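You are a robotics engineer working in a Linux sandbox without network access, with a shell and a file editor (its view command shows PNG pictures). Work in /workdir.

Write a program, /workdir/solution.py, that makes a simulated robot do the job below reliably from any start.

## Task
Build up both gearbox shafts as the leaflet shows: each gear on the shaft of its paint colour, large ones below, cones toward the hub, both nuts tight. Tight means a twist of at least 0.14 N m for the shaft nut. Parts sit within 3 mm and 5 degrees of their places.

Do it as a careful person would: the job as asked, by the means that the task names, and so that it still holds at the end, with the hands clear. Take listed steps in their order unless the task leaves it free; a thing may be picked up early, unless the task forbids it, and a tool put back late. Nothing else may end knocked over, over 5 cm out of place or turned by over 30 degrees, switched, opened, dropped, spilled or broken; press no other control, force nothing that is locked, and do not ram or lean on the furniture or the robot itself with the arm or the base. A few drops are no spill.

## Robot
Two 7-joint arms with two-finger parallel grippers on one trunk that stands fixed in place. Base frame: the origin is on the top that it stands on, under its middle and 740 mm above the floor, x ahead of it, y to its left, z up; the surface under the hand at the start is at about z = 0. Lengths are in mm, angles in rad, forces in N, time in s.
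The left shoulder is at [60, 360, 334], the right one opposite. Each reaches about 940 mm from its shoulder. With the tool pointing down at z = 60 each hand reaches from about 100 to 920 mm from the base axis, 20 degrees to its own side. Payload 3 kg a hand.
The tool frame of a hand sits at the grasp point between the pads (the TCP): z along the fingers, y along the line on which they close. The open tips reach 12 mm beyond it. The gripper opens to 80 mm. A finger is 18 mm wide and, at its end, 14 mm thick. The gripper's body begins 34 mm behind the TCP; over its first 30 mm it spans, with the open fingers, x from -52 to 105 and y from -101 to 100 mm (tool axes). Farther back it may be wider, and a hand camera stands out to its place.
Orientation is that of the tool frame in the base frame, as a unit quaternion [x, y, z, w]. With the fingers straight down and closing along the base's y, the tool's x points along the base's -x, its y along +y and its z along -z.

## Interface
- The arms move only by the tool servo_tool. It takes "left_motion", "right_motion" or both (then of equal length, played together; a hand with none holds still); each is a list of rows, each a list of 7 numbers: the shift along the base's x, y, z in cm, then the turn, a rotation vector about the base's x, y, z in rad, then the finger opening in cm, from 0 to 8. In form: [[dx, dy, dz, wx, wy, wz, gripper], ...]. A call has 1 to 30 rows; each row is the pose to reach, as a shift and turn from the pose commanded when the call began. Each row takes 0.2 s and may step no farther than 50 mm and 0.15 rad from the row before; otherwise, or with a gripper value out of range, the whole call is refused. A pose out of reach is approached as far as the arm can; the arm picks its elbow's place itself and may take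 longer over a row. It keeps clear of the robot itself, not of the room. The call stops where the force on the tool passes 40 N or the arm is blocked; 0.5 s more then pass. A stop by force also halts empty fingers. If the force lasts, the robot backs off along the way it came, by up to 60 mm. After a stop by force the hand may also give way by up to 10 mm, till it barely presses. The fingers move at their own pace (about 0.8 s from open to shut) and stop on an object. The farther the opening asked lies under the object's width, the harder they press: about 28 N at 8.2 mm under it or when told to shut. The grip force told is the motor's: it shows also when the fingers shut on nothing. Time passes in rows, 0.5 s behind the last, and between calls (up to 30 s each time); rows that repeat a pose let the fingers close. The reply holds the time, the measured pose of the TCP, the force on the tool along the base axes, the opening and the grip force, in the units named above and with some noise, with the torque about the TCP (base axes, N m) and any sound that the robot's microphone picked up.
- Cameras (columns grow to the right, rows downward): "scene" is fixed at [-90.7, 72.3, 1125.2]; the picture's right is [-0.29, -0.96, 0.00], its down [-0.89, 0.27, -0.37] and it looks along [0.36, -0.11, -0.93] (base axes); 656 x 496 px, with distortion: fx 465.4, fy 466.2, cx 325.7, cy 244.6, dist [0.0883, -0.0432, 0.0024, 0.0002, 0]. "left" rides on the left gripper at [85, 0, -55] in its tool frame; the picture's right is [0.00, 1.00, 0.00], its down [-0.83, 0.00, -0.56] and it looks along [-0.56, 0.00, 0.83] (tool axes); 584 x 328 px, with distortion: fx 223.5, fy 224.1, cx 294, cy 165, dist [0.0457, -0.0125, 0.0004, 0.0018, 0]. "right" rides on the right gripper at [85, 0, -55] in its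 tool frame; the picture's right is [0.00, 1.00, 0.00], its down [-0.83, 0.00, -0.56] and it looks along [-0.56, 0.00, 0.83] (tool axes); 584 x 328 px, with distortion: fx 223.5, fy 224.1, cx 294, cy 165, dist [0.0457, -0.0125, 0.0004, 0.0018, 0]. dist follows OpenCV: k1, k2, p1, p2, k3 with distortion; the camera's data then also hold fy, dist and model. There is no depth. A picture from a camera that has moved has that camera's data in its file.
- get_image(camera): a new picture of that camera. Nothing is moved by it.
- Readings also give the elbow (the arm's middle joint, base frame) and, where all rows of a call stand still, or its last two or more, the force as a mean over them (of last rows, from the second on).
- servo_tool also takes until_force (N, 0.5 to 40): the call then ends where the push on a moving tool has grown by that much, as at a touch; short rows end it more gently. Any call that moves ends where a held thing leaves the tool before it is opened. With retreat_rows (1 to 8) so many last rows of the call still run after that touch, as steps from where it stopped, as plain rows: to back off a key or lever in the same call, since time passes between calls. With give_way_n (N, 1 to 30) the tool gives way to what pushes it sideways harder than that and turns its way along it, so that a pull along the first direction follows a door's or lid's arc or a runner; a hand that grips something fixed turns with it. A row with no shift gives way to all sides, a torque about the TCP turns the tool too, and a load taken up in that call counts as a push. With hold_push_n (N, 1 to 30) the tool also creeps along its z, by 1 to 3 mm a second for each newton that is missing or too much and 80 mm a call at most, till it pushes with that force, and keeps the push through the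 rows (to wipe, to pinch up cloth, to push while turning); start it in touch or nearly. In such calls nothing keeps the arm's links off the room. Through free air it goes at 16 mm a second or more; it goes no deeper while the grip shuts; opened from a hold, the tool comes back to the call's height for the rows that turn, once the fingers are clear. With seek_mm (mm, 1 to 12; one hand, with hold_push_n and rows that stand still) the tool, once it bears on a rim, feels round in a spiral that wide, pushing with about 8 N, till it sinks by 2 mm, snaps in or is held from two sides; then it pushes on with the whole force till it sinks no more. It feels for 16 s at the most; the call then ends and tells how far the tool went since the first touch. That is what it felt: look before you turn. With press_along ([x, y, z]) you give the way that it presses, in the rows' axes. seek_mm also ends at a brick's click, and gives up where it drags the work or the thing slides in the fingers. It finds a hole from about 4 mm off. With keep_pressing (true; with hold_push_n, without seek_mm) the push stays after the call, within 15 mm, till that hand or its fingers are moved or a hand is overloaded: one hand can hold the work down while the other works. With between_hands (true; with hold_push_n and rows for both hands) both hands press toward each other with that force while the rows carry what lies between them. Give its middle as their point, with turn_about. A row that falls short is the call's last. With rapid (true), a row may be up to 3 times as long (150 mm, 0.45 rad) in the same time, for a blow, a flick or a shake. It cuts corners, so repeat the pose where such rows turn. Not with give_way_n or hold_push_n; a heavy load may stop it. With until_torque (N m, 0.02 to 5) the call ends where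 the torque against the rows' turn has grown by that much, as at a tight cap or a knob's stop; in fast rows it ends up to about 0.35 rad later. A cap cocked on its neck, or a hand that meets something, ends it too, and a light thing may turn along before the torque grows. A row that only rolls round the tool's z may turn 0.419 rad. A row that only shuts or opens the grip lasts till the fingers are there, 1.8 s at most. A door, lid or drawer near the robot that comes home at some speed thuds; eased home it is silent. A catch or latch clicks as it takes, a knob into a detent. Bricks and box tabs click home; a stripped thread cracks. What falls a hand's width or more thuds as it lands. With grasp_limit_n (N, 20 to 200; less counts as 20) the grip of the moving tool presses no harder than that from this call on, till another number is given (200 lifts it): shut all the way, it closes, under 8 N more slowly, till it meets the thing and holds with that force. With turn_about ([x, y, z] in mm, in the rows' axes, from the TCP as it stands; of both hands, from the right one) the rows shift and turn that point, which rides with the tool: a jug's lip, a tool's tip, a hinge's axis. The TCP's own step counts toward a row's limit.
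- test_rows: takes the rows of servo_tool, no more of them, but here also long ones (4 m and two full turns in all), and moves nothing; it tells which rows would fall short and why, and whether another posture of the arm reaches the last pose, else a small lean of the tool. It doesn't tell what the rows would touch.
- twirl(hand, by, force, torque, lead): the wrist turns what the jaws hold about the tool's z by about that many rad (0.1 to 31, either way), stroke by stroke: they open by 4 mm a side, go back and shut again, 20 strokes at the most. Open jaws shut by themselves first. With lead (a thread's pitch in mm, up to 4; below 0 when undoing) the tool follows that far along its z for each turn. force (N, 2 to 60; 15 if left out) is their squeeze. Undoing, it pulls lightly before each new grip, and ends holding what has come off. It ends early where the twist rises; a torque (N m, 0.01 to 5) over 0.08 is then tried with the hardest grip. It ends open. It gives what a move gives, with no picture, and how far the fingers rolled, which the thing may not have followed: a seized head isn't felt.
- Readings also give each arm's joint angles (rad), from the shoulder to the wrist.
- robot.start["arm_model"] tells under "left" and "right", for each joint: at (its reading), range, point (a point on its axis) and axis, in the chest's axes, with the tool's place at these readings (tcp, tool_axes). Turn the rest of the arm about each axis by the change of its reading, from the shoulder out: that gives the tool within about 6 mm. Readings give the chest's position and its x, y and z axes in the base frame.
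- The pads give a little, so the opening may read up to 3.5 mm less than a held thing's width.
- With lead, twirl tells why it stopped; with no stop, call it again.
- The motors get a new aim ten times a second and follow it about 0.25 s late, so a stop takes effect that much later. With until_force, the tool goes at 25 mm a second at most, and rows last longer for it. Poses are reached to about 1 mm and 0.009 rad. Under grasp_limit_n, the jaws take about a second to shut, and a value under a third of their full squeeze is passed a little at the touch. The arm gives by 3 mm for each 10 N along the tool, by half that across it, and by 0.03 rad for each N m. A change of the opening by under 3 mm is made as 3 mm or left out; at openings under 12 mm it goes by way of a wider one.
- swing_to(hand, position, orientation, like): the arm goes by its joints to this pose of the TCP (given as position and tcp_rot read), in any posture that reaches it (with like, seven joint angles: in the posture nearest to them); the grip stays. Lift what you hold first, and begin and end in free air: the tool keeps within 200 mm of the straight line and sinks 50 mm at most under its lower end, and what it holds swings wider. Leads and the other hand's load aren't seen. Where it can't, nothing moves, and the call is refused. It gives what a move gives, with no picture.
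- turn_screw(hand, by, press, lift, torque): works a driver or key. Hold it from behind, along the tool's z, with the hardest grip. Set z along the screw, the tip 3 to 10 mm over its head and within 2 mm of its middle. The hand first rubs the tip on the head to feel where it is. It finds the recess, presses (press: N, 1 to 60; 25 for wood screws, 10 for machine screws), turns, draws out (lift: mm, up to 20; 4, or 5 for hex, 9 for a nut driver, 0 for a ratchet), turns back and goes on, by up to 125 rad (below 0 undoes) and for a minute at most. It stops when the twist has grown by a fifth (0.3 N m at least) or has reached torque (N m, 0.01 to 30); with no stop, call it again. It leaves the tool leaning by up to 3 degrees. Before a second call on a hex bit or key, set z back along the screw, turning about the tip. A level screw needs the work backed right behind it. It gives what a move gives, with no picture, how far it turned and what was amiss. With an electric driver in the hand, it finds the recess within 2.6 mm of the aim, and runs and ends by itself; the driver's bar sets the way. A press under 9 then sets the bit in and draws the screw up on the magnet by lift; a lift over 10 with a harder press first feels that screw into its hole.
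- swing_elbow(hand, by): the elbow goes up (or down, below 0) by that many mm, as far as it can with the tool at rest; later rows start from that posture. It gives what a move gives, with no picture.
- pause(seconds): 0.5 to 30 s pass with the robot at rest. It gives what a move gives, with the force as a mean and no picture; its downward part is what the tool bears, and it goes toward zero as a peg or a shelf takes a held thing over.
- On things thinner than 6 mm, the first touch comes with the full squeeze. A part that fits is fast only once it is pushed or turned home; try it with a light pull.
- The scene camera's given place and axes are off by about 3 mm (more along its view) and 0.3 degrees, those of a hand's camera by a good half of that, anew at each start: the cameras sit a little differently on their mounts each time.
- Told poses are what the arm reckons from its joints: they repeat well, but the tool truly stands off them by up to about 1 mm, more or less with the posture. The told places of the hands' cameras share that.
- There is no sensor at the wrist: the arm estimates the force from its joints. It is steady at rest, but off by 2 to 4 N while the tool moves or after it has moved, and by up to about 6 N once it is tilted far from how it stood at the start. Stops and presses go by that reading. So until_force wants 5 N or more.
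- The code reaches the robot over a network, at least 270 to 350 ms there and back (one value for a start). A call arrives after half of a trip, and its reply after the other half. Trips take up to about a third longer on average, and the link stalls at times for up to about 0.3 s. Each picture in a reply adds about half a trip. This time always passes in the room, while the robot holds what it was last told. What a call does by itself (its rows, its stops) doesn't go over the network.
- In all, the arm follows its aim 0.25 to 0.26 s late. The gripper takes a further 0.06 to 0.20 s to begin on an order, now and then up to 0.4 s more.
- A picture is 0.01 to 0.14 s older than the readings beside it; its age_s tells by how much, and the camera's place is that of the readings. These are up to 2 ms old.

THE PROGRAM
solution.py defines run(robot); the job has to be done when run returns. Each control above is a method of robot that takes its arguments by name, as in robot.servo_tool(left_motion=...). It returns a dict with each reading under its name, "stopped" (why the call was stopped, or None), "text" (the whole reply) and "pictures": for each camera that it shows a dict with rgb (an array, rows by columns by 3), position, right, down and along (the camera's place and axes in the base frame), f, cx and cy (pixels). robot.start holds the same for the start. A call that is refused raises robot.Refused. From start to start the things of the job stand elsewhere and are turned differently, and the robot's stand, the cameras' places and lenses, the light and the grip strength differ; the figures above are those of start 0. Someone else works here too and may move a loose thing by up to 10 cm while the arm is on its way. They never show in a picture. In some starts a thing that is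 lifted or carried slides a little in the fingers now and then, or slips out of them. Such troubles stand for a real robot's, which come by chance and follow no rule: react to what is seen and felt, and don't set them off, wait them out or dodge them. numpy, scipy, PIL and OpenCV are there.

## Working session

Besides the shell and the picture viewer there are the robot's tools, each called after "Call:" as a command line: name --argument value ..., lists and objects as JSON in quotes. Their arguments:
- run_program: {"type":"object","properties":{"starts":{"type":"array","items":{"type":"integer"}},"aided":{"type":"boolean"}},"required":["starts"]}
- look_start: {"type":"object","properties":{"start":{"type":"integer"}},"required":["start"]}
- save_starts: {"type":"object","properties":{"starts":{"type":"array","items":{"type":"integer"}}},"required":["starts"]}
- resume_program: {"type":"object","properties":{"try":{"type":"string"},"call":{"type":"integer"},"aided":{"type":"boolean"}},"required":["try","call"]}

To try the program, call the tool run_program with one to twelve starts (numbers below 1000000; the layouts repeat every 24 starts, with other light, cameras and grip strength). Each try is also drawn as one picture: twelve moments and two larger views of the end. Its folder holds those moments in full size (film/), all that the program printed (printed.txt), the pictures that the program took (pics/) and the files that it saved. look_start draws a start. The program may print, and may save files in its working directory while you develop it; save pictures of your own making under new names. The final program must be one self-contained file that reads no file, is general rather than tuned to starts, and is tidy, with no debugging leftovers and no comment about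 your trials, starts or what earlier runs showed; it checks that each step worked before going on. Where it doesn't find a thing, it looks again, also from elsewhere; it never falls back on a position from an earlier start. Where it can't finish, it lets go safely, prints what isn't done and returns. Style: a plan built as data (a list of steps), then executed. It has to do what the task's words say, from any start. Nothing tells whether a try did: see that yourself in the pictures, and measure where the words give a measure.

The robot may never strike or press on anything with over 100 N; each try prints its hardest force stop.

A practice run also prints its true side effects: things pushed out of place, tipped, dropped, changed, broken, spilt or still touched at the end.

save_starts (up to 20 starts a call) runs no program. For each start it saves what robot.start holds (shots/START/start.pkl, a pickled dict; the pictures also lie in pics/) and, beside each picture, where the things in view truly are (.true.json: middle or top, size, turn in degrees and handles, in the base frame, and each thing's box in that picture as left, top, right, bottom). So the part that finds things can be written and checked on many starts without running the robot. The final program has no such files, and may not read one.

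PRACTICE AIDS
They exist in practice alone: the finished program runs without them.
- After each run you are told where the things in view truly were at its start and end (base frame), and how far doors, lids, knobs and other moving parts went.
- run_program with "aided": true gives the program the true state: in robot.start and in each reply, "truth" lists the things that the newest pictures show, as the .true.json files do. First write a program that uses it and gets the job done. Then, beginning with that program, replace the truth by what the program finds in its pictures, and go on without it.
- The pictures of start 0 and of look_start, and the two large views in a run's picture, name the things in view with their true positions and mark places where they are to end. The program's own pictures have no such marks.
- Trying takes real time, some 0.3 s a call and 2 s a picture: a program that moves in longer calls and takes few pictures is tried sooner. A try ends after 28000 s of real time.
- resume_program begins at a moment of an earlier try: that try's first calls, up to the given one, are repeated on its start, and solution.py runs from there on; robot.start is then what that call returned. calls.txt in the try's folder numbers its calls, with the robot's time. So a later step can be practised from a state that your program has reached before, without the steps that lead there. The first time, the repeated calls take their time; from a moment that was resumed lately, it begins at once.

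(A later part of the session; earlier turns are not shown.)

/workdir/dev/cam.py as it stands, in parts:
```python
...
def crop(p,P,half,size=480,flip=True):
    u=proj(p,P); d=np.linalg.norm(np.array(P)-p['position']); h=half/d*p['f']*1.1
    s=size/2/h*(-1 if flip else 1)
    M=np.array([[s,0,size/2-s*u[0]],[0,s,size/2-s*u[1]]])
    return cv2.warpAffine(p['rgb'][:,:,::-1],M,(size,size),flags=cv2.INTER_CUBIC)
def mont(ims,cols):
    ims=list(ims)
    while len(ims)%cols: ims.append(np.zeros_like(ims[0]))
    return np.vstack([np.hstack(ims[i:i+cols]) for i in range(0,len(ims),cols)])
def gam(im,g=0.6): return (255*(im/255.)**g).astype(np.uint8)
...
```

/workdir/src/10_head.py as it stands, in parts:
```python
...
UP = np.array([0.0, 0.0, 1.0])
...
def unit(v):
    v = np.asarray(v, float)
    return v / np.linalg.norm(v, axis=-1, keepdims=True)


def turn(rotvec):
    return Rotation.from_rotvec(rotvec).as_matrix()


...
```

Call:
run_program --starts '[0]' --aided true

```text
start 0: the program ran to its end; ended at 63 s after 30 calls; force stops 0; side effects: none; picture: runs/009_start0/film.png
truly, at the start (base frame, mm): ball bearing middle [132.0, 10.0, 7.0], turned 157.0 degrees; large yellow marked gear middle [381.0, 264.0, 14.0], turned 29.0 degrees; brass synchro ring middle [268.0, 225.0, 4.0], turned 156.0 degrees; synchro hub middle [594.0, 287.0, 11.0], turned -64.0 degrees; brass synchro ring middle [524.0, 33.0, 4.0], turned 161.0 degrees; small yellow marked gear middle [239.0, -451.0, 14.0], turned -46.0 degrees; ball bearing middle [553.0, -340.0, 7.0], turned -122.0 degrees; large blue marked gear middle [404.0, -253.0, 14.0], turned 43.0 degrees; brass synchro ring middle [259.0, -3.0, 4.0], turned -120.0 degrees; synchro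 hub middle [296.0, -249.0, 11.0], turned 114.0 degrees; brass synchro ring middle [142.0, -260.0, 4.0], turned -113.0 degrees; small blue marked gear middle [155.0, 248.0, 14.0], turned -137.0 degrees; shaft nut middle [509.0, -39.0, 7.0], turned -142.0 degrees; shaft nut middle [208.0, -89.0, 7.0], turned -22.0 degrees; leaflet middle [677.0, -20.0, 133.0], turned -88.0 degrees
truly, at the end (base frame, mm): ball bearing middle [132.0, 10.0, 7.0], turned 157.0 degrees; large yellow marked gear middle [381.0, 264.0, 14.0], turned 29.0 degrees; brass synchro ring middle [268.0, 225.0, 4.0], turned 156.0 degrees; synchro hub middle [594.0, 287.0, 11.0], turned -64.0 degrees; brass synchro ring middle [524.0, 33.0, 4.0], turned 161.0 degrees; small yellow marked gear middle [239.0, -451.0, 14.0], turned -46.0 degrees; ball bearing middle [553.0, -340.0, 7.0], turned -122.0 degrees; large blue marked gear middle [404.0, -253.0, 14.0], turned 43.0 degrees; brass synchro ring middle [259.0, -3.0, 4.0], turned -120.0 degrees; synchro hub middle [296.0, -249.0, 11.0], turned 114.0 degrees; brass synchro ring middle [142.0, -260.0, 4.0], turned -113.0 degrees; small blue marked gear middle [155.0, 248.0, 14.0], turned -137.0 degrees; shaft nut middle [509.0, -39.0, 7.0], turned -142.0 degrees; shaft nut middle [208.0, -89.0, 7.0], turned -22.0 degrees; leaflet middle [677.0, -20.0, 133.0], turned -88.0 degrees
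{'name': 'ball bearing', 'centre': [132.0, 10.0, 7.0], 'size': [50.0, 50.0, 14.0], 'yaw': 157.0, 'tilt': 0, 'foot_top_z': [0.0, 14.0]}
swing [-0.1  0.1 -0.2] [-1.86  0.74  0.98] [-1.7, -1.4, -1.3] 5.9
yaw [-0.1  0.   0. ] [-0.37  4.46  0.98] [-1.1, -1.7, -0.2] 7.1
yaw [ 0.2 -0.2  0.1] [ 0.72 -1.86 -0.76] [-1.8, 0.6, -1.7] 11.3
yaw [-0.1  0.  -0.5] [-1.7   3.62 -0.82] [-3.1, -0.9, -1.5] 18.0
yaw [ 0.   0.1 -0.3] [ 2.51  1.3  -2.71] [-1.2, -1.7, 0.7] 22.2
```

```bash
cd /workdir; python3 - <<'E'
import sys; sys.path.insert(0,'dev')
from cam import *
P=lambda n:pickle.load(open(f'runs/009_start0/{n}.pkl','rb'))
Y=np.array([356.5,77.5,0]);B=np.array([357.5,-62.5,0])
ims=[gam(crop(P(n),c+[0,0,z],h,500),0.7) for n,c,z,h in(('Y0',Y,88,58),('Y3',Y,88,58),('Y4',Y,85,45),('B2',B,88,70),('B3',B,85,70))]
ims+=[gam(crop(P('brg_'+v),(553,-340,7),34,500),0.7) for v in('top','mid','side')]
cv2.imwrite('dev/a.png',mont(ims,4))
E
```

```text
(no output)
```

View /workdir/dev/a.png

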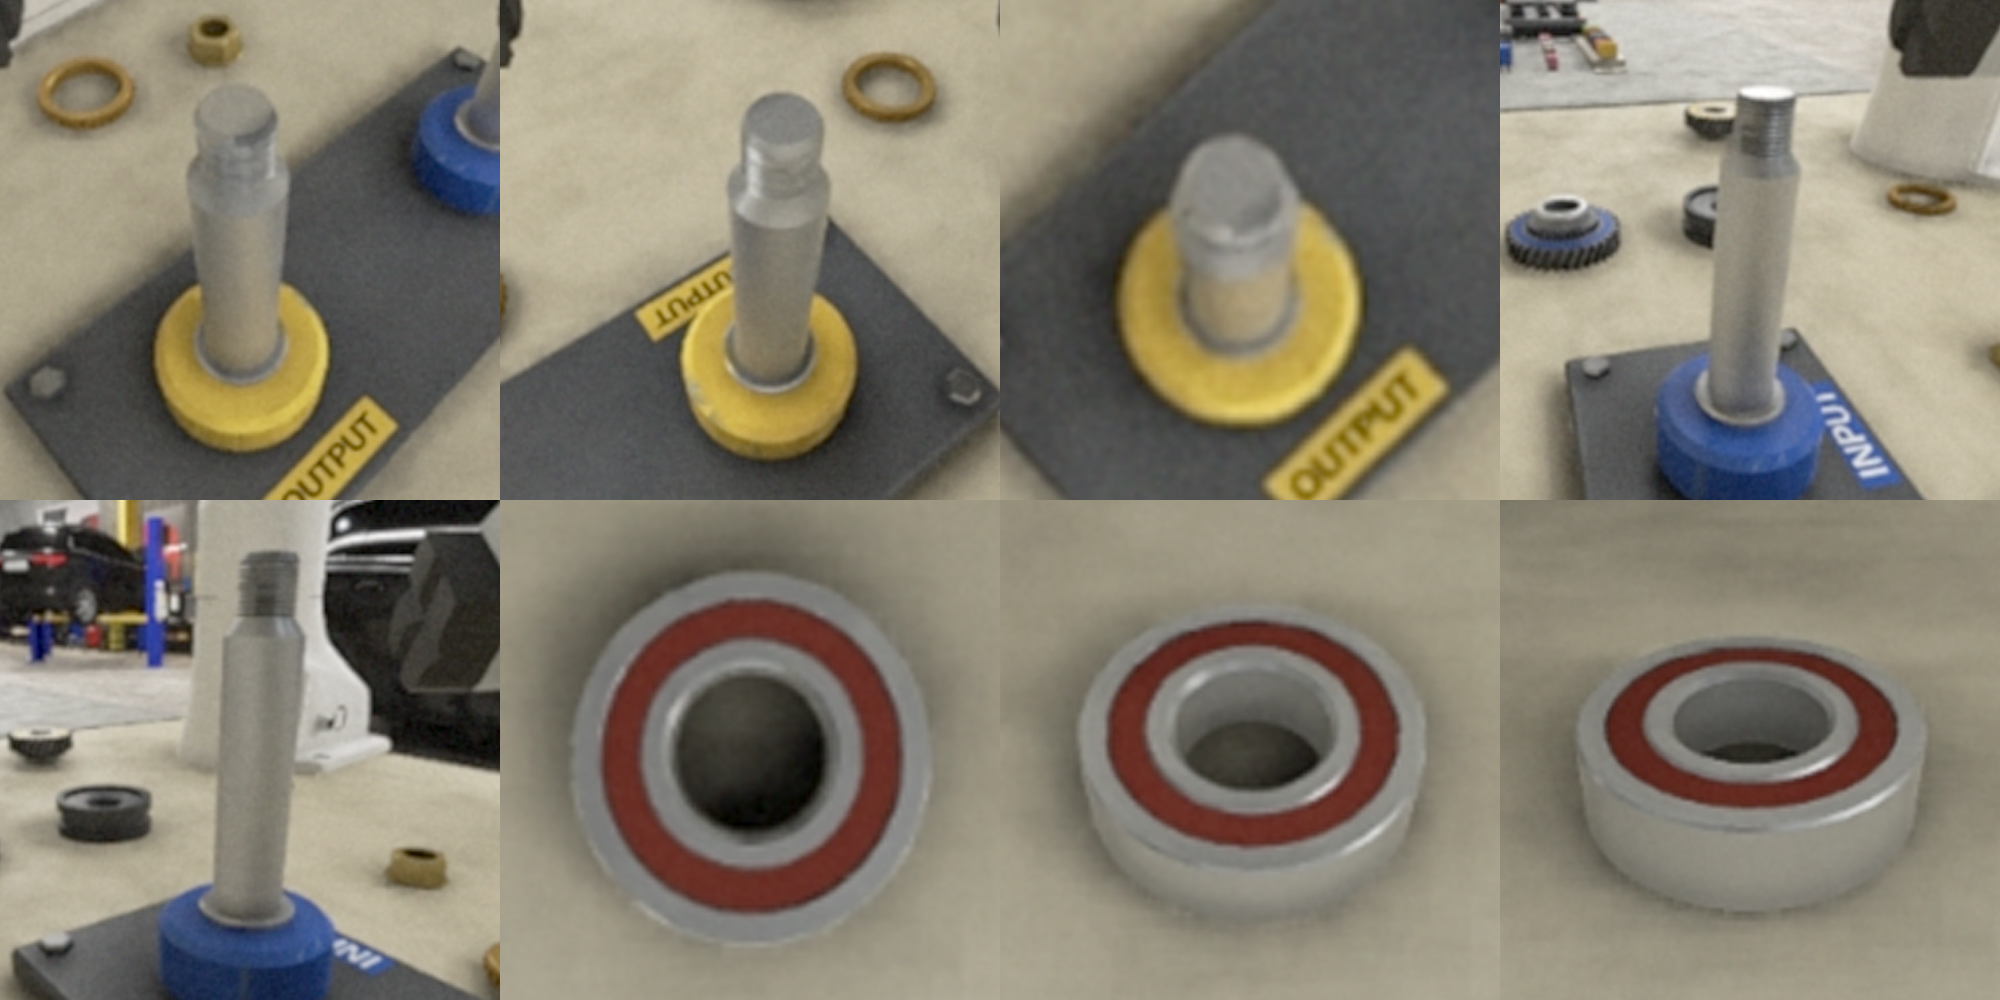

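```bash
cd /workdir; cat > src/50_view.py <<'E'

# ---------------------------------------------------------------- pictures

class View:
    """A picture with its camera. A mount is a correction (shift, turn) in the camera's axes."""

    def __init__(self, picture, mount=None, tool=None):
        self.picture = picture
        self.rgb = picture["rgb"].astype(np.float32)
        self.set_mount(np.zeros(6) if mount is None else mount)
        self.free = np.ones(self.rgb.shape[:2], np.uint8)
        if tool is not None:
            self.mask_fingers(*tool)

    def set_mount(self, mount):
        told = np.array([self.picture[axis] for axis in ("right", "down", "along")], float).T
        told = Rotation.from_matrix(told).as_matrix()
        self.centre = np.array(self.picture["position"], float) + told @ mount[:3]
        self.axes = told @ turn(mount[3:])

    def mask_fingers(self, position, axes, opening):
        for side in (-1, 1):
            corners = np.array([(x, side * (opening / 2 + y), z) for x in (-12, 12)
                                for y, z in ((-2.5, 14), (17, 14), (-2.5, -14), (5, -45), (36, -45))])
            outline = cv2.convexHull(self.project(position + corners @ axes.T).astype(np.int32))
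            cv2.fillConvexPoly(self.free, outline, 0)

    def project(self, points):
        lens = self.picture
        local = (points - self.centre) @ self.axes
        flat = np.clip(local[..., :2] / np.maximum(local[..., 2:], 1e-3), -1.5, 1.5)
        x, y = flat[..., 0], flat[..., 1]
        k1, k2, p1, p2, k3 = lens.get("dist", np.zeros(5))
        r2 = x * x + y * y
        gain = 1 + r2 * (k1 + r2 * (k2 + r2 * k3))
        u = x * gain + 2 * p1 * x * y + p2 * (r2 + 2 * x * x)
        v = y * gain + 2 * p2 * x * y + p1 * (r2 + 2 * y * y)
        return np.stack([u * lens["f"] + lens["cx"], v * lens.get("fy", lens["f"]) + lens["cy"]], -1)

    @staticmethod
    def sample(image, pixels):
        flat = pixels.reshape(len(pixels), -1, 2).astype(np.float32)
        values = cv2.remap(image, flat, None, cv2.INTER_LINEAR, borderMode=cv2.BORDER_CONSTANT)
        return values.reshape(pixels.shape[:-1] + image.shape[2:])

    def shows(self, pixels):
        return self.sample(self.free.astype(np.float32), pixels) > 0.99


def outline(shape, place, axes, eye):
    """Points on the edges of a round shape that can be seen from eye, and steps outward from them.

    Both are in the shape's own frame, whose z is its axis.
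    """
    eye = (eye - place) @ axes
    points, along = [], []
    for radius, height in shape.rims:
        angle = np.linspace(0, 2 * np.pi, 48, endpoint=False)
        points.append(np.column_stack([radius * np.cos(angle), radius * np.sin(angle), np.full(48, height)]))
        along.append(np.column_stack([-np.sin(angle), np.cos(angle), np.zeros(48)]))
    for radius, low, high in shape.walls:
        graze = np.arccos(min(1, radius / np.hypot(*eye[:2])))
        for angle in np.arctan2(eye[1], eye[0]) + np.array([-graze, graze]):
            count = int((high - low) / 2.5) + 2
            foot = radius * np.array([np.cos(angle), np.sin(angle), 0])
            points.append(np.linspace(foot + low * UP, foot + high * UP, count))
            along.append(np.tile(UP, (count, 1)))
    points, along = np.vstack(points), np.vstack(along)
    sight = points[:, None] + unit(eye - points)[:, None] * np.geomspace(0.5, 130, 60)[:, None]
    out, up = np.hypot(sight[..., 0], sight[..., 1]), sight[..., 2]
    hidden = np.zeros(len(points), bool)
    for inner, outer, low, high in shape.solids:
        hidden |= ((out > inner + 0.3) & (out < outer - 0.3) & (up > low + 0.3) & (up < high - 0.3)).any(1)
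    return points[~hidden], along[~hidden]


def find_edges(view, shape, place, axes, search):
    """Where the picture has the edges of a shape, within search pixels of where they should be."""
    points, along = outline(shape, place, axes, view.centre)
    pixels = view.project(place + points @ axes.T)
    tangent = unit(view.project(place + (points + 0.1 * along) @ axes.T) - pixels)
    normal = tangent[:, ::-1] * [1, -1]
    offsets = np.arange(-search - 2, search + 2.01, 0.25)
    strip = (pixels[:, None, None] + offsets[:, None, None] * normal[:, None, None]
             + np.array([-1.0, 0.0, 1.0])[:, None] * tangent[:, None, None])
    colours = view.sample(np.sqrt(view.rgb), strip).mean(2)
    slope = np.linalg.norm(gaussian_filter(colours, (0, 2.5, 0), order=(0, 1, 0), mode="nearest"), axis=-1) * 4
    peak = (slope[:, 1:-1] > slope[:, :-2]) & (slope[:, 1:-1] >= slope[:, 2:]) & (np.abs(offsets[1:-1]) <= search)
    rating = peak * slope[:, 1:-1] * np.exp(-0.5 * (offsets[1:-1] / search) ** 2)
    best, row = rating.argmax(1) + 1, np.arange(len(points))
    before, top, after = slope[row, best - 1], slope[row, best], slope[row, best + 1]
    offset = offsets[best] + 0.125 * (before - after) / np.minimum(before - 2 * top + after, -1e-6)
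    seen = view.shows(strip[:, :, 1]).all(1)
    found = seen & (rating.max(1) > 0.25)
    return Edges(points[found], (pixels + offset[:, None] * normal)[found], normal[found],
                 np.minimum(top[found] / 1.5, 1.0), int(seen.sum()))


@dataclass
class Edges:
    points: np.ndarray
    pixels: np.ndarray
    normals: np.ndarray
    weights: np.ndarray
    expected: int

    def misses(self, view, place, axes):
        return ((view.project(place + self.points @ axes.T) - self.pixels) * self.normals).sum(1)


def fit_edges(sightings, guess, spread, searches=(4, 2.5, 1.5)):
    """Fits unknowns to the edges in pictures; returns them and the share of edges that match.

    sightings(unknowns) lists (view, shape, place, axes); spread tells how far off guess may be.
    """
    guess = unknowns = np.array(guess, float)
    for search in searches:
        edges = [find_edges(*sighting, search) for sighting in sightings(unknowns)]
        weights = np.hstack([found.weights for found in edges])

        def misses(values):
            return np.hstack([found.misses(view, place, axes)
                              for found, (view, _, place, axes) in zip(edges, sightings(values))])

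        def residuals(values):
            miss = misses(values)
            softened = np.sign(miss) * np.sqrt(np.log1p((3 * miss / search) ** 2))
            return np.hstack([weights * softened, (values - guess) / spread])

        unknowns = least_squares(residuals, unknowns, x_scale=spread, max_nfev=12).x
    return unknowns, (np.abs(misses(unknowns)) < 0.8).sum() / max(sum(e.expected for e in edges), 30)

E
cat > dev/geo.py <<'E'
import sys; sys.path.insert(0,'dev')
from cam import *
for f in ('src/10_head.py','src/50_view.py'): exec(open(f).read())
from types import SimpleNamespace as NS
np.set_printoptions(precision=2,suppress=True,linewidth=170)
I=np.eye(3)
def draw(v,shape,place,axes=I,half=45,size=500,zc=None):
    pts,_=outline(shape,place,axes,v.centre); P=place+pts@axes.T; c=P.mean(0) if zc is None else place+zc*axes[:,2]
    u=v.project(c); d=np.linalg.norm(c-v.centre); h=half/d*v.picture['f']*1.1; s=-size/2/h
    M=np.array([[s,0,size/2-s*u[0]],[0,s,size/2-s*u[1]]])
    im=gam(cv2.warpAffine((v.rgb*(0.6+0.4*v.free[:,:,None])).astype(np.uint8)[:,:,::-1].copy(),M,(size,size),flags=cv2.INTER_CUBIC),0.7)
    for q in v.project(P): cv2.circle(im,tuple(np.round((M@[*q,1])*8).astype(int).tolist()),10,(255,0,255),-1,cv2.LINE_AA,3)
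    return im
def measure(groups,rims,walls,solids,mount_spread=(2,2,2,.003,.003,.003),mount0=None,searches=(5,3,2,1.5,1.5)):
    """groups: list of (view, place index); free: mount, places, each rim r,z"""
    views,idx,places=groups
    rims=np.array(rims,float); walls=np.array(walls,float).reshape(-1,3); n=len(places); mount0=np.zeros(6) if mount0 is None else mount0
    x=np.hstack([mount0,np.ravel(places),rims.ravel(),walls[:,0]]); x0=x.copy()
    sp=np.hstack([mount_spread,[5]*(2*n),[3]*rims.size,[3]*len(walls)])
    def un(x): return x[:6],x[6:6+2*n].reshape(-1,2),x[6+2*n:6+2*n+rims.size].reshape(-1,2),x[6+2*n+rims.size:]
    for search in searches:
        m,pl,rr,ww=un(x); E=[]
        for v,i in zip(views,idx):
            v.set_mount(m)
            for k in range(len(rr)): E.append((v,i,0,k,find_edges(v,NS(rims=[rr[k]],walls=[],solids=solids),np.append(pl[i],0),I,search)))
            for k in range(len(ww)): E.append((v,i,1,k,find_edges(v,NS(rims=[],walls=[(ww[k],*walls[k,1:])],solids=solids),np.append(pl[i],0),I,search)))
        def res(x,rep=False):
            m,pl,rr,ww=un(x); out=[]; st={}
            for v in views: v.set_mount(m)
            for v,i,t,k,e in E:
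                p=e.points.copy(); p[:,:2]=unit(p[:,:2])*(ww[k] if t else rr[k,0])
                if not t: p[:,2]=rr[k,1]
                d=((v.project(p+np.append(pl[i],0))-e.pixels)*e.normals).sum(1)
                out.append(e.weights*np.sign(d)*np.sqrt(np.log1p((3*d/search)**2))); st.setdefault((t,k),[]).append((len(d),e.expected,(abs(d)<0.5).sum(),e.weights.sum()))
            if rep: return {k:np.sum(v,0).round() for k,v in st.items()}
            return np.hstack(out+[(x-x0)/sp])
        x=least_squares(res,x,x_scale=sp,max_nfev=15).x
    m,pl,rr,ww=un(x); st=res(x,True)
    print('mount',m[:3],m[3:]*1000,'places',pl.ravel())
    for k in range(len(rr)): print('  rim',rims[k],'->',rr[k],st[0,k])
    for k in range(len(ww)): print('  wall',walls[k],'->',ww[k].round(2),st[1,k])
    return m,pl,NS(rims=rr,walls=[(w,*z[1:]) for w,z in zip(ww,walls)],solids=solids)
def LV(path,hand=None):
    p=pickle.load(open(path,'rb')); tool=None
    if hand and 'reading' in p:
        r=p['reading']; tool=(np.array(r[hand+'_position']),Rotation.from_quat(r[hand+'_tcp_rot']).as_matrix(),r[hand+'_grip_width'])
    return View(p,tool=tool)
E
cat > dev/g1.py <<'E'
exec(open('dev/geo.py').read())
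names=['Y0','Y1','Y2','Y3','Y4','B0','B2','B3']
V=[LV(f'runs/009_start0/{n}.pkl','left') for n in names]; idx=[0]*5+[1]*3
m,pl,sh=measure((V,idx,[[356.5,77.5],[357.5,-62.5]]),[(7.5,134),(11,111),(15,31),(28,27),(28,10)],[(8,118,132),(11,45,108),(28,12,26)],[(0,7.4,0,133.5),(0,10.8,0,110.5),(0,14,0,30),(0,27.5,0,26.5),(0,100,0,9)],searches=(4,3,2,2,1.5,1.5))
cv2.imwrite('dev/a.png',mont([draw(v,sh,np.append(pl[i],0),half=60,zc=85) for v,i in zip(V,idx)],4))
E
python3 dev/g1.py
```

```text
mount [1.49 1.19 1.37] [-3.27  1.   -1.06] places [360.34  80.07 360.25 -60.18]
  rim [  7.5 134. ] -> [  6.83 137.52] [346. 384. 245. 254.]
  rim [ 11. 111.] -> [ 11.04 117.92] [250. 296. 205. 170.]
  rim [15. 31.] -> [15.16 37.87] [273. 274. 205. 241.]
  rim [28. 27.] -> [28.33 32.41] [315. 324. 261. 287.]
  rim [28. 10.] -> [28.31 14.43] [193. 197. 155. 172.]
  wall [  8. 118. 132.] -> 7.72 [ 86. 112.  46.  62.]
  wall [ 11.  45. 108.] -> 11.09 [416. 432. 316. 329.]
  wall [28. 12. 26.] -> 28.21 [108. 112.  92. 101.]
```

View /workdir/dev/a.png

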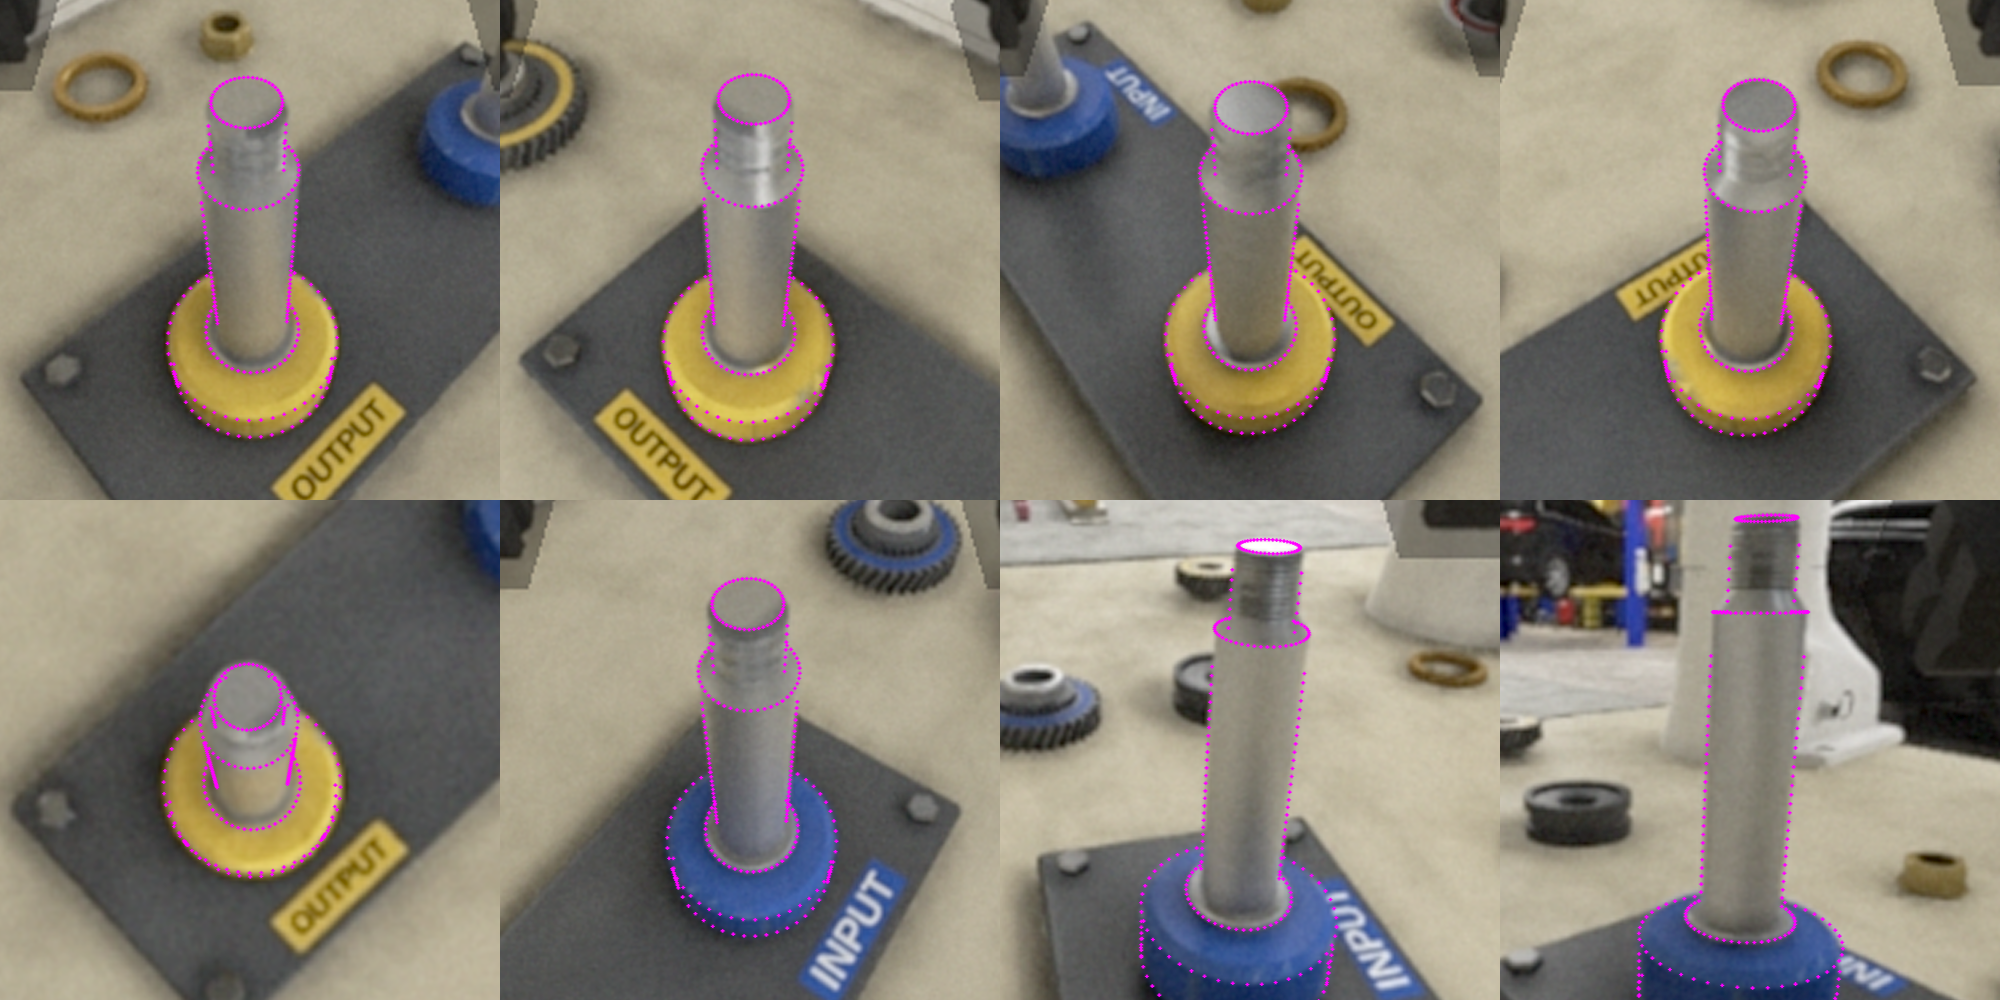

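```bash
cd /workdir; cat > dev/g2.py <<'E'
exec(open('dev/geo.py').read())
ML=np.array([1.49,1.19,1.37,-.00327,.001,-.00106])
def VV(run,nm): return [LV(f'runs/{run}_start0/{nm}_{v}.pkl') for v in('top','mid','side')]
ims=[]
tight=(.01,.01,.01,1e-5,1e-5,1e-5)
def do(run,nm,place,rims,walls,solids,m0,sp,half):
    V=VV(run,nm); print(nm)
    m,pl,sh=measure((V,[0]*3,[place]),rims,walls,solids,sp,m0,searches=(3,3,2,1.5,1.5))
    ims.extend(draw(v,sh,np.append(pl[0],0),half=half,size=330) for v in V); return m
loose=(.7,.7,.7,.001,.001,.001)
do('005','LY',[381,264],[(37.5,14),(31.5,14),(11.5,27),(15.5,27),(17.5,25)],[],[(0,38,0,13.5),(0,22,0,17.5),(12,17,0,25)],ML,loose,46)
do('005','hub',[594,287],[(30,22),(25,22),(11.5,19),(30,0)],[],[(25,29.8,0,22),(12,29.5,0,18.5)],ML,loose,36)
do('005','ring',[268,225],[(22.5,7.5),(18,7.5),(23.5,0.5),(17.5,0.5)],[],[(18,23,0.5,7.5)],ML,loose,30)
MR=do('009','brg',[553,-340],[(21,14),(15.5,14),(25,13.5),(25,0.5)],[],[(12,24.8,0,13)],np.zeros(6),(2,2,2,.003,.003,.003),30)
do('005','LB',[404,-253],[(31.5,14),(25.5,14),(11.5,27),(15.5,27),(17.5,25)],[],[(0,32,0,13.5),(0,22,0,17.5),(12,17,0,25)],MR,loose,40)
do('005','SY',[239,-451],[(25.5,27),(19.5,27),(15,27)],[],[(12,26,13,26)],MR,loose,34)
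do('005','nut',[208,-89],[(8.2,13),(15.3,1)],[],[(9,12,0,12.5)],MR,loose,20)
cv2.imwrite('dev/a.png',mont(ims,6))
E
python3 dev/g2.py
```

```text
LY
mount [1.52 1.59 2.02] [-2.47 -0.07 -0.73] places [381.43 264.37]
  rim [37.5 14. ] -> [36.99 13.84] [136. 137. 133. 134.]
  rim [31.5 14. ] -> [31.12 13.81] [131. 133. 126. 130.]
  rim [11.5 27. ] -> [11.16 26.17] [135. 144. 113. 129.]
  rim [15.5 27. ] -> [17.1 25.1] [139. 144. 118. 123.]
  rim [17.5 25. ] -> [17.1 25.1] [139. 144. 118. 123.]
hubTraceback (most recent call last):
  File "/workdir/dev/g2.py", line 12, in <module>
    do('005','hub',[594,287],[(30,22),(25,22),(11.5,19),(30,0)],[],[(25,29.8,0,22),(12,29.5,0,18.5)],ML,loose,36)
    ~~^^^^^^^^^^^^^^^^^^^^^^^^^^^^^^^^^^^^^^^^^^^^^^^^^^^^^^^^^^^^^^^^^^^^^^^^^^^^^^^^^^^^^^^^^^^^^^^^^^^^^^^^^^^
  File "/workdir/dev/g2.py", line 8, in do
    m,pl,sh=measure((V,[0]*3,[place]),rims,walls,solids,sp,m0,searches=(3,3,2,1.5,1.5))
            ~~~~~~~^^^^^^^^^^^^^^^^^^^^^^^^^^^^^^^^^^^^^^^^^^^^^^^^^^^^^^^^^^^^^^^^^^^^
  File "<string>", line 25, in measure
  File "<string>", line 86, in find_edges
  File "<string>", line 42, in sample
ValueError: cannot reshape array of size 0 into shape (0,newaxis,2)
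```

View /workdir/dev/a.png

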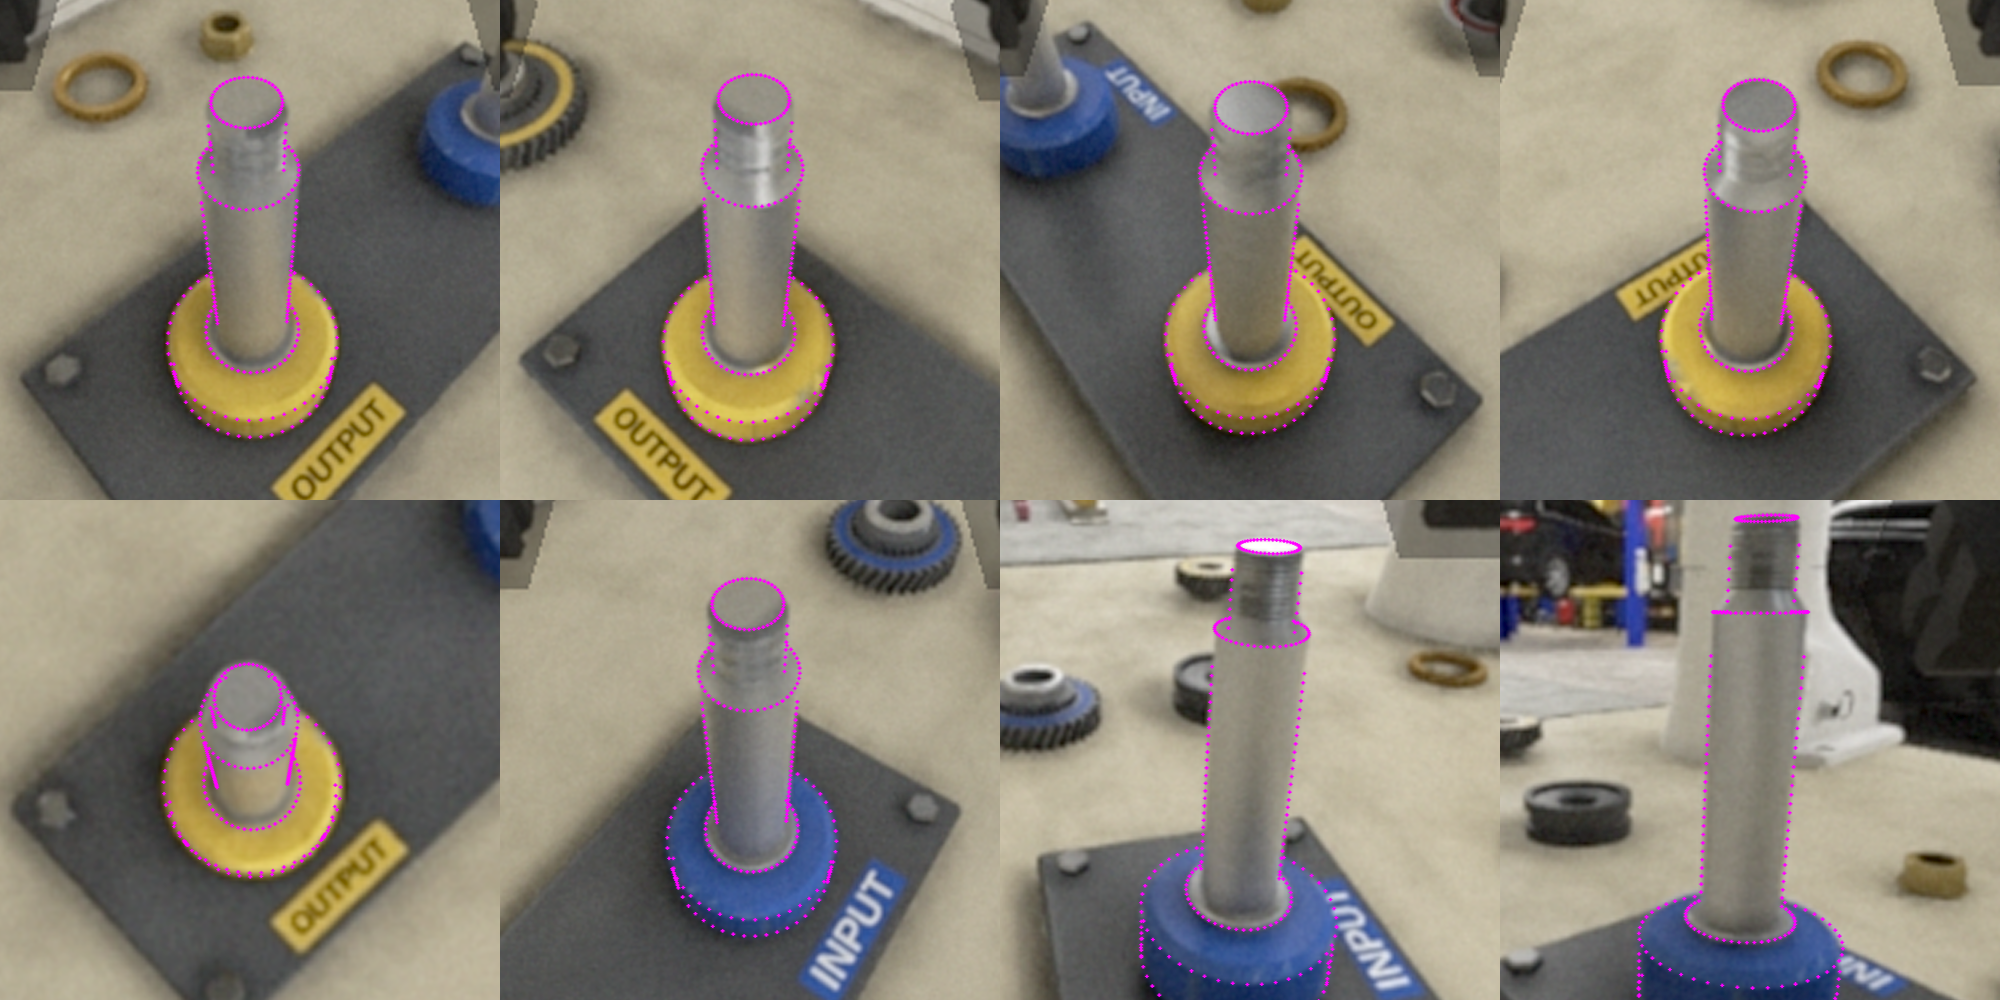

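```bash
cd /workdir; python3 - <<'E'
s=open('src/50_view.py').read()
s=s.replace("""        flat = pixels.reshape(len(pixels), -1, 2).astype(np.float32)
""","""        if not len(pixels):
            return np.zeros(pixels.shape[:-1] + image.shape[2:], np.float32)
        flat = pixels.reshape(len(pixels), -1, 2).astype(np.float32)
""")
open('src/50_view.py','w').write(s)
E
python3 dev/g2.py | tail -n +8
```

```text
hub
mount [1.51 1.29 1.62] [-3.01 -0.16 -2.6 ] places [593.75 287.33]
  rim [30. 22.] -> [29.85 21.22] [ 93. 102.  91.  81.]
  rim [25. 22.] -> [23.86 20.92] [108. 144.  86.  98.]
  rim [11.5 19. ] -> [10.08 17.64] [117. 144.  87.  90.]
  rim [30.  0.] -> [29.85 -0.34] [38. 42. 33. 36.]
ring
mount [1.49 1.25 1.23] [-3.26  0.86 -1.18] places [268.18 225.44]
  rim [22.5  7.5] -> [23.32  6.4 ] [ 94. 106.  50.  63.]
  rim [18.   7.5] -> [17.77  5.51] [ 96. 114.  69.  67.]
  rim [23.5  0.5] -> [24.17  1.44] [85. 98. 47. 58.]
  rim [17.5  0.5] -> [18.58 -1.46] [91. 95. 51. 58.]
brg
mount [-0.06 -0.07 -0.92] [-1.19  4.2  -2.29] places [ 552.86 -339.76]
  rim [21. 14.] -> [20.95 13.59] [144. 144. 143. 144.]
  rim [15.5 14. ] -> [15.54 13.37] [144. 144. 138. 144.]
  rim [25.  13.5] -> [25.06 13.31] [127. 144. 105.  79.]
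  rim [25.   0.5] -> [25.18  0.68] [38. 46. 30. 20.]
LB
mount [-0.09  0.58  0.75] [-1.44  5.07 -1.8 ] places [ 404.93 -252.31]
  rim [31.5 14. ] -> [30.77 14.29] [126. 133. 113.  95.]
  rim [25.5 14. ] -> [25.24 14.36] [115. 118. 103.  80.]
  rim [11.5 27. ] -> [11.18 26.62] [144. 144. 125. 141.]
  rim [15.5 27. ] -> [16.98 25.63] [140. 144. 121. 124.]
  rim [17.5 25. ] -> [16.98 25.63] [140. 144. 121. 124.]
SY
mount [-0.08  0.01 -0.52] [-1.7   6.07  2.35] places [ 239.36 -450.09]
  rim [25.5 27. ] -> [25.01 28.02] [144. 144. 141. 144.]
  rim [19.5 27. ] -> [18.78 28.03] [144. 144. 144. 144.]
  rim [15. 27.] -> [14.49 28.01] [144. 144. 144. 144.]
nut
mount [-0.08  0.06  0.45] [-1.27  4.91 -2.16] places [207.37 -88.5 ]
  rim [ 8.2 13. ] -> [ 8.06 13.07] [144. 144. 126. 144.]
  rim [15.3  1. ] -> [15.11  2.26] [108. 114.  92.  98.]
```

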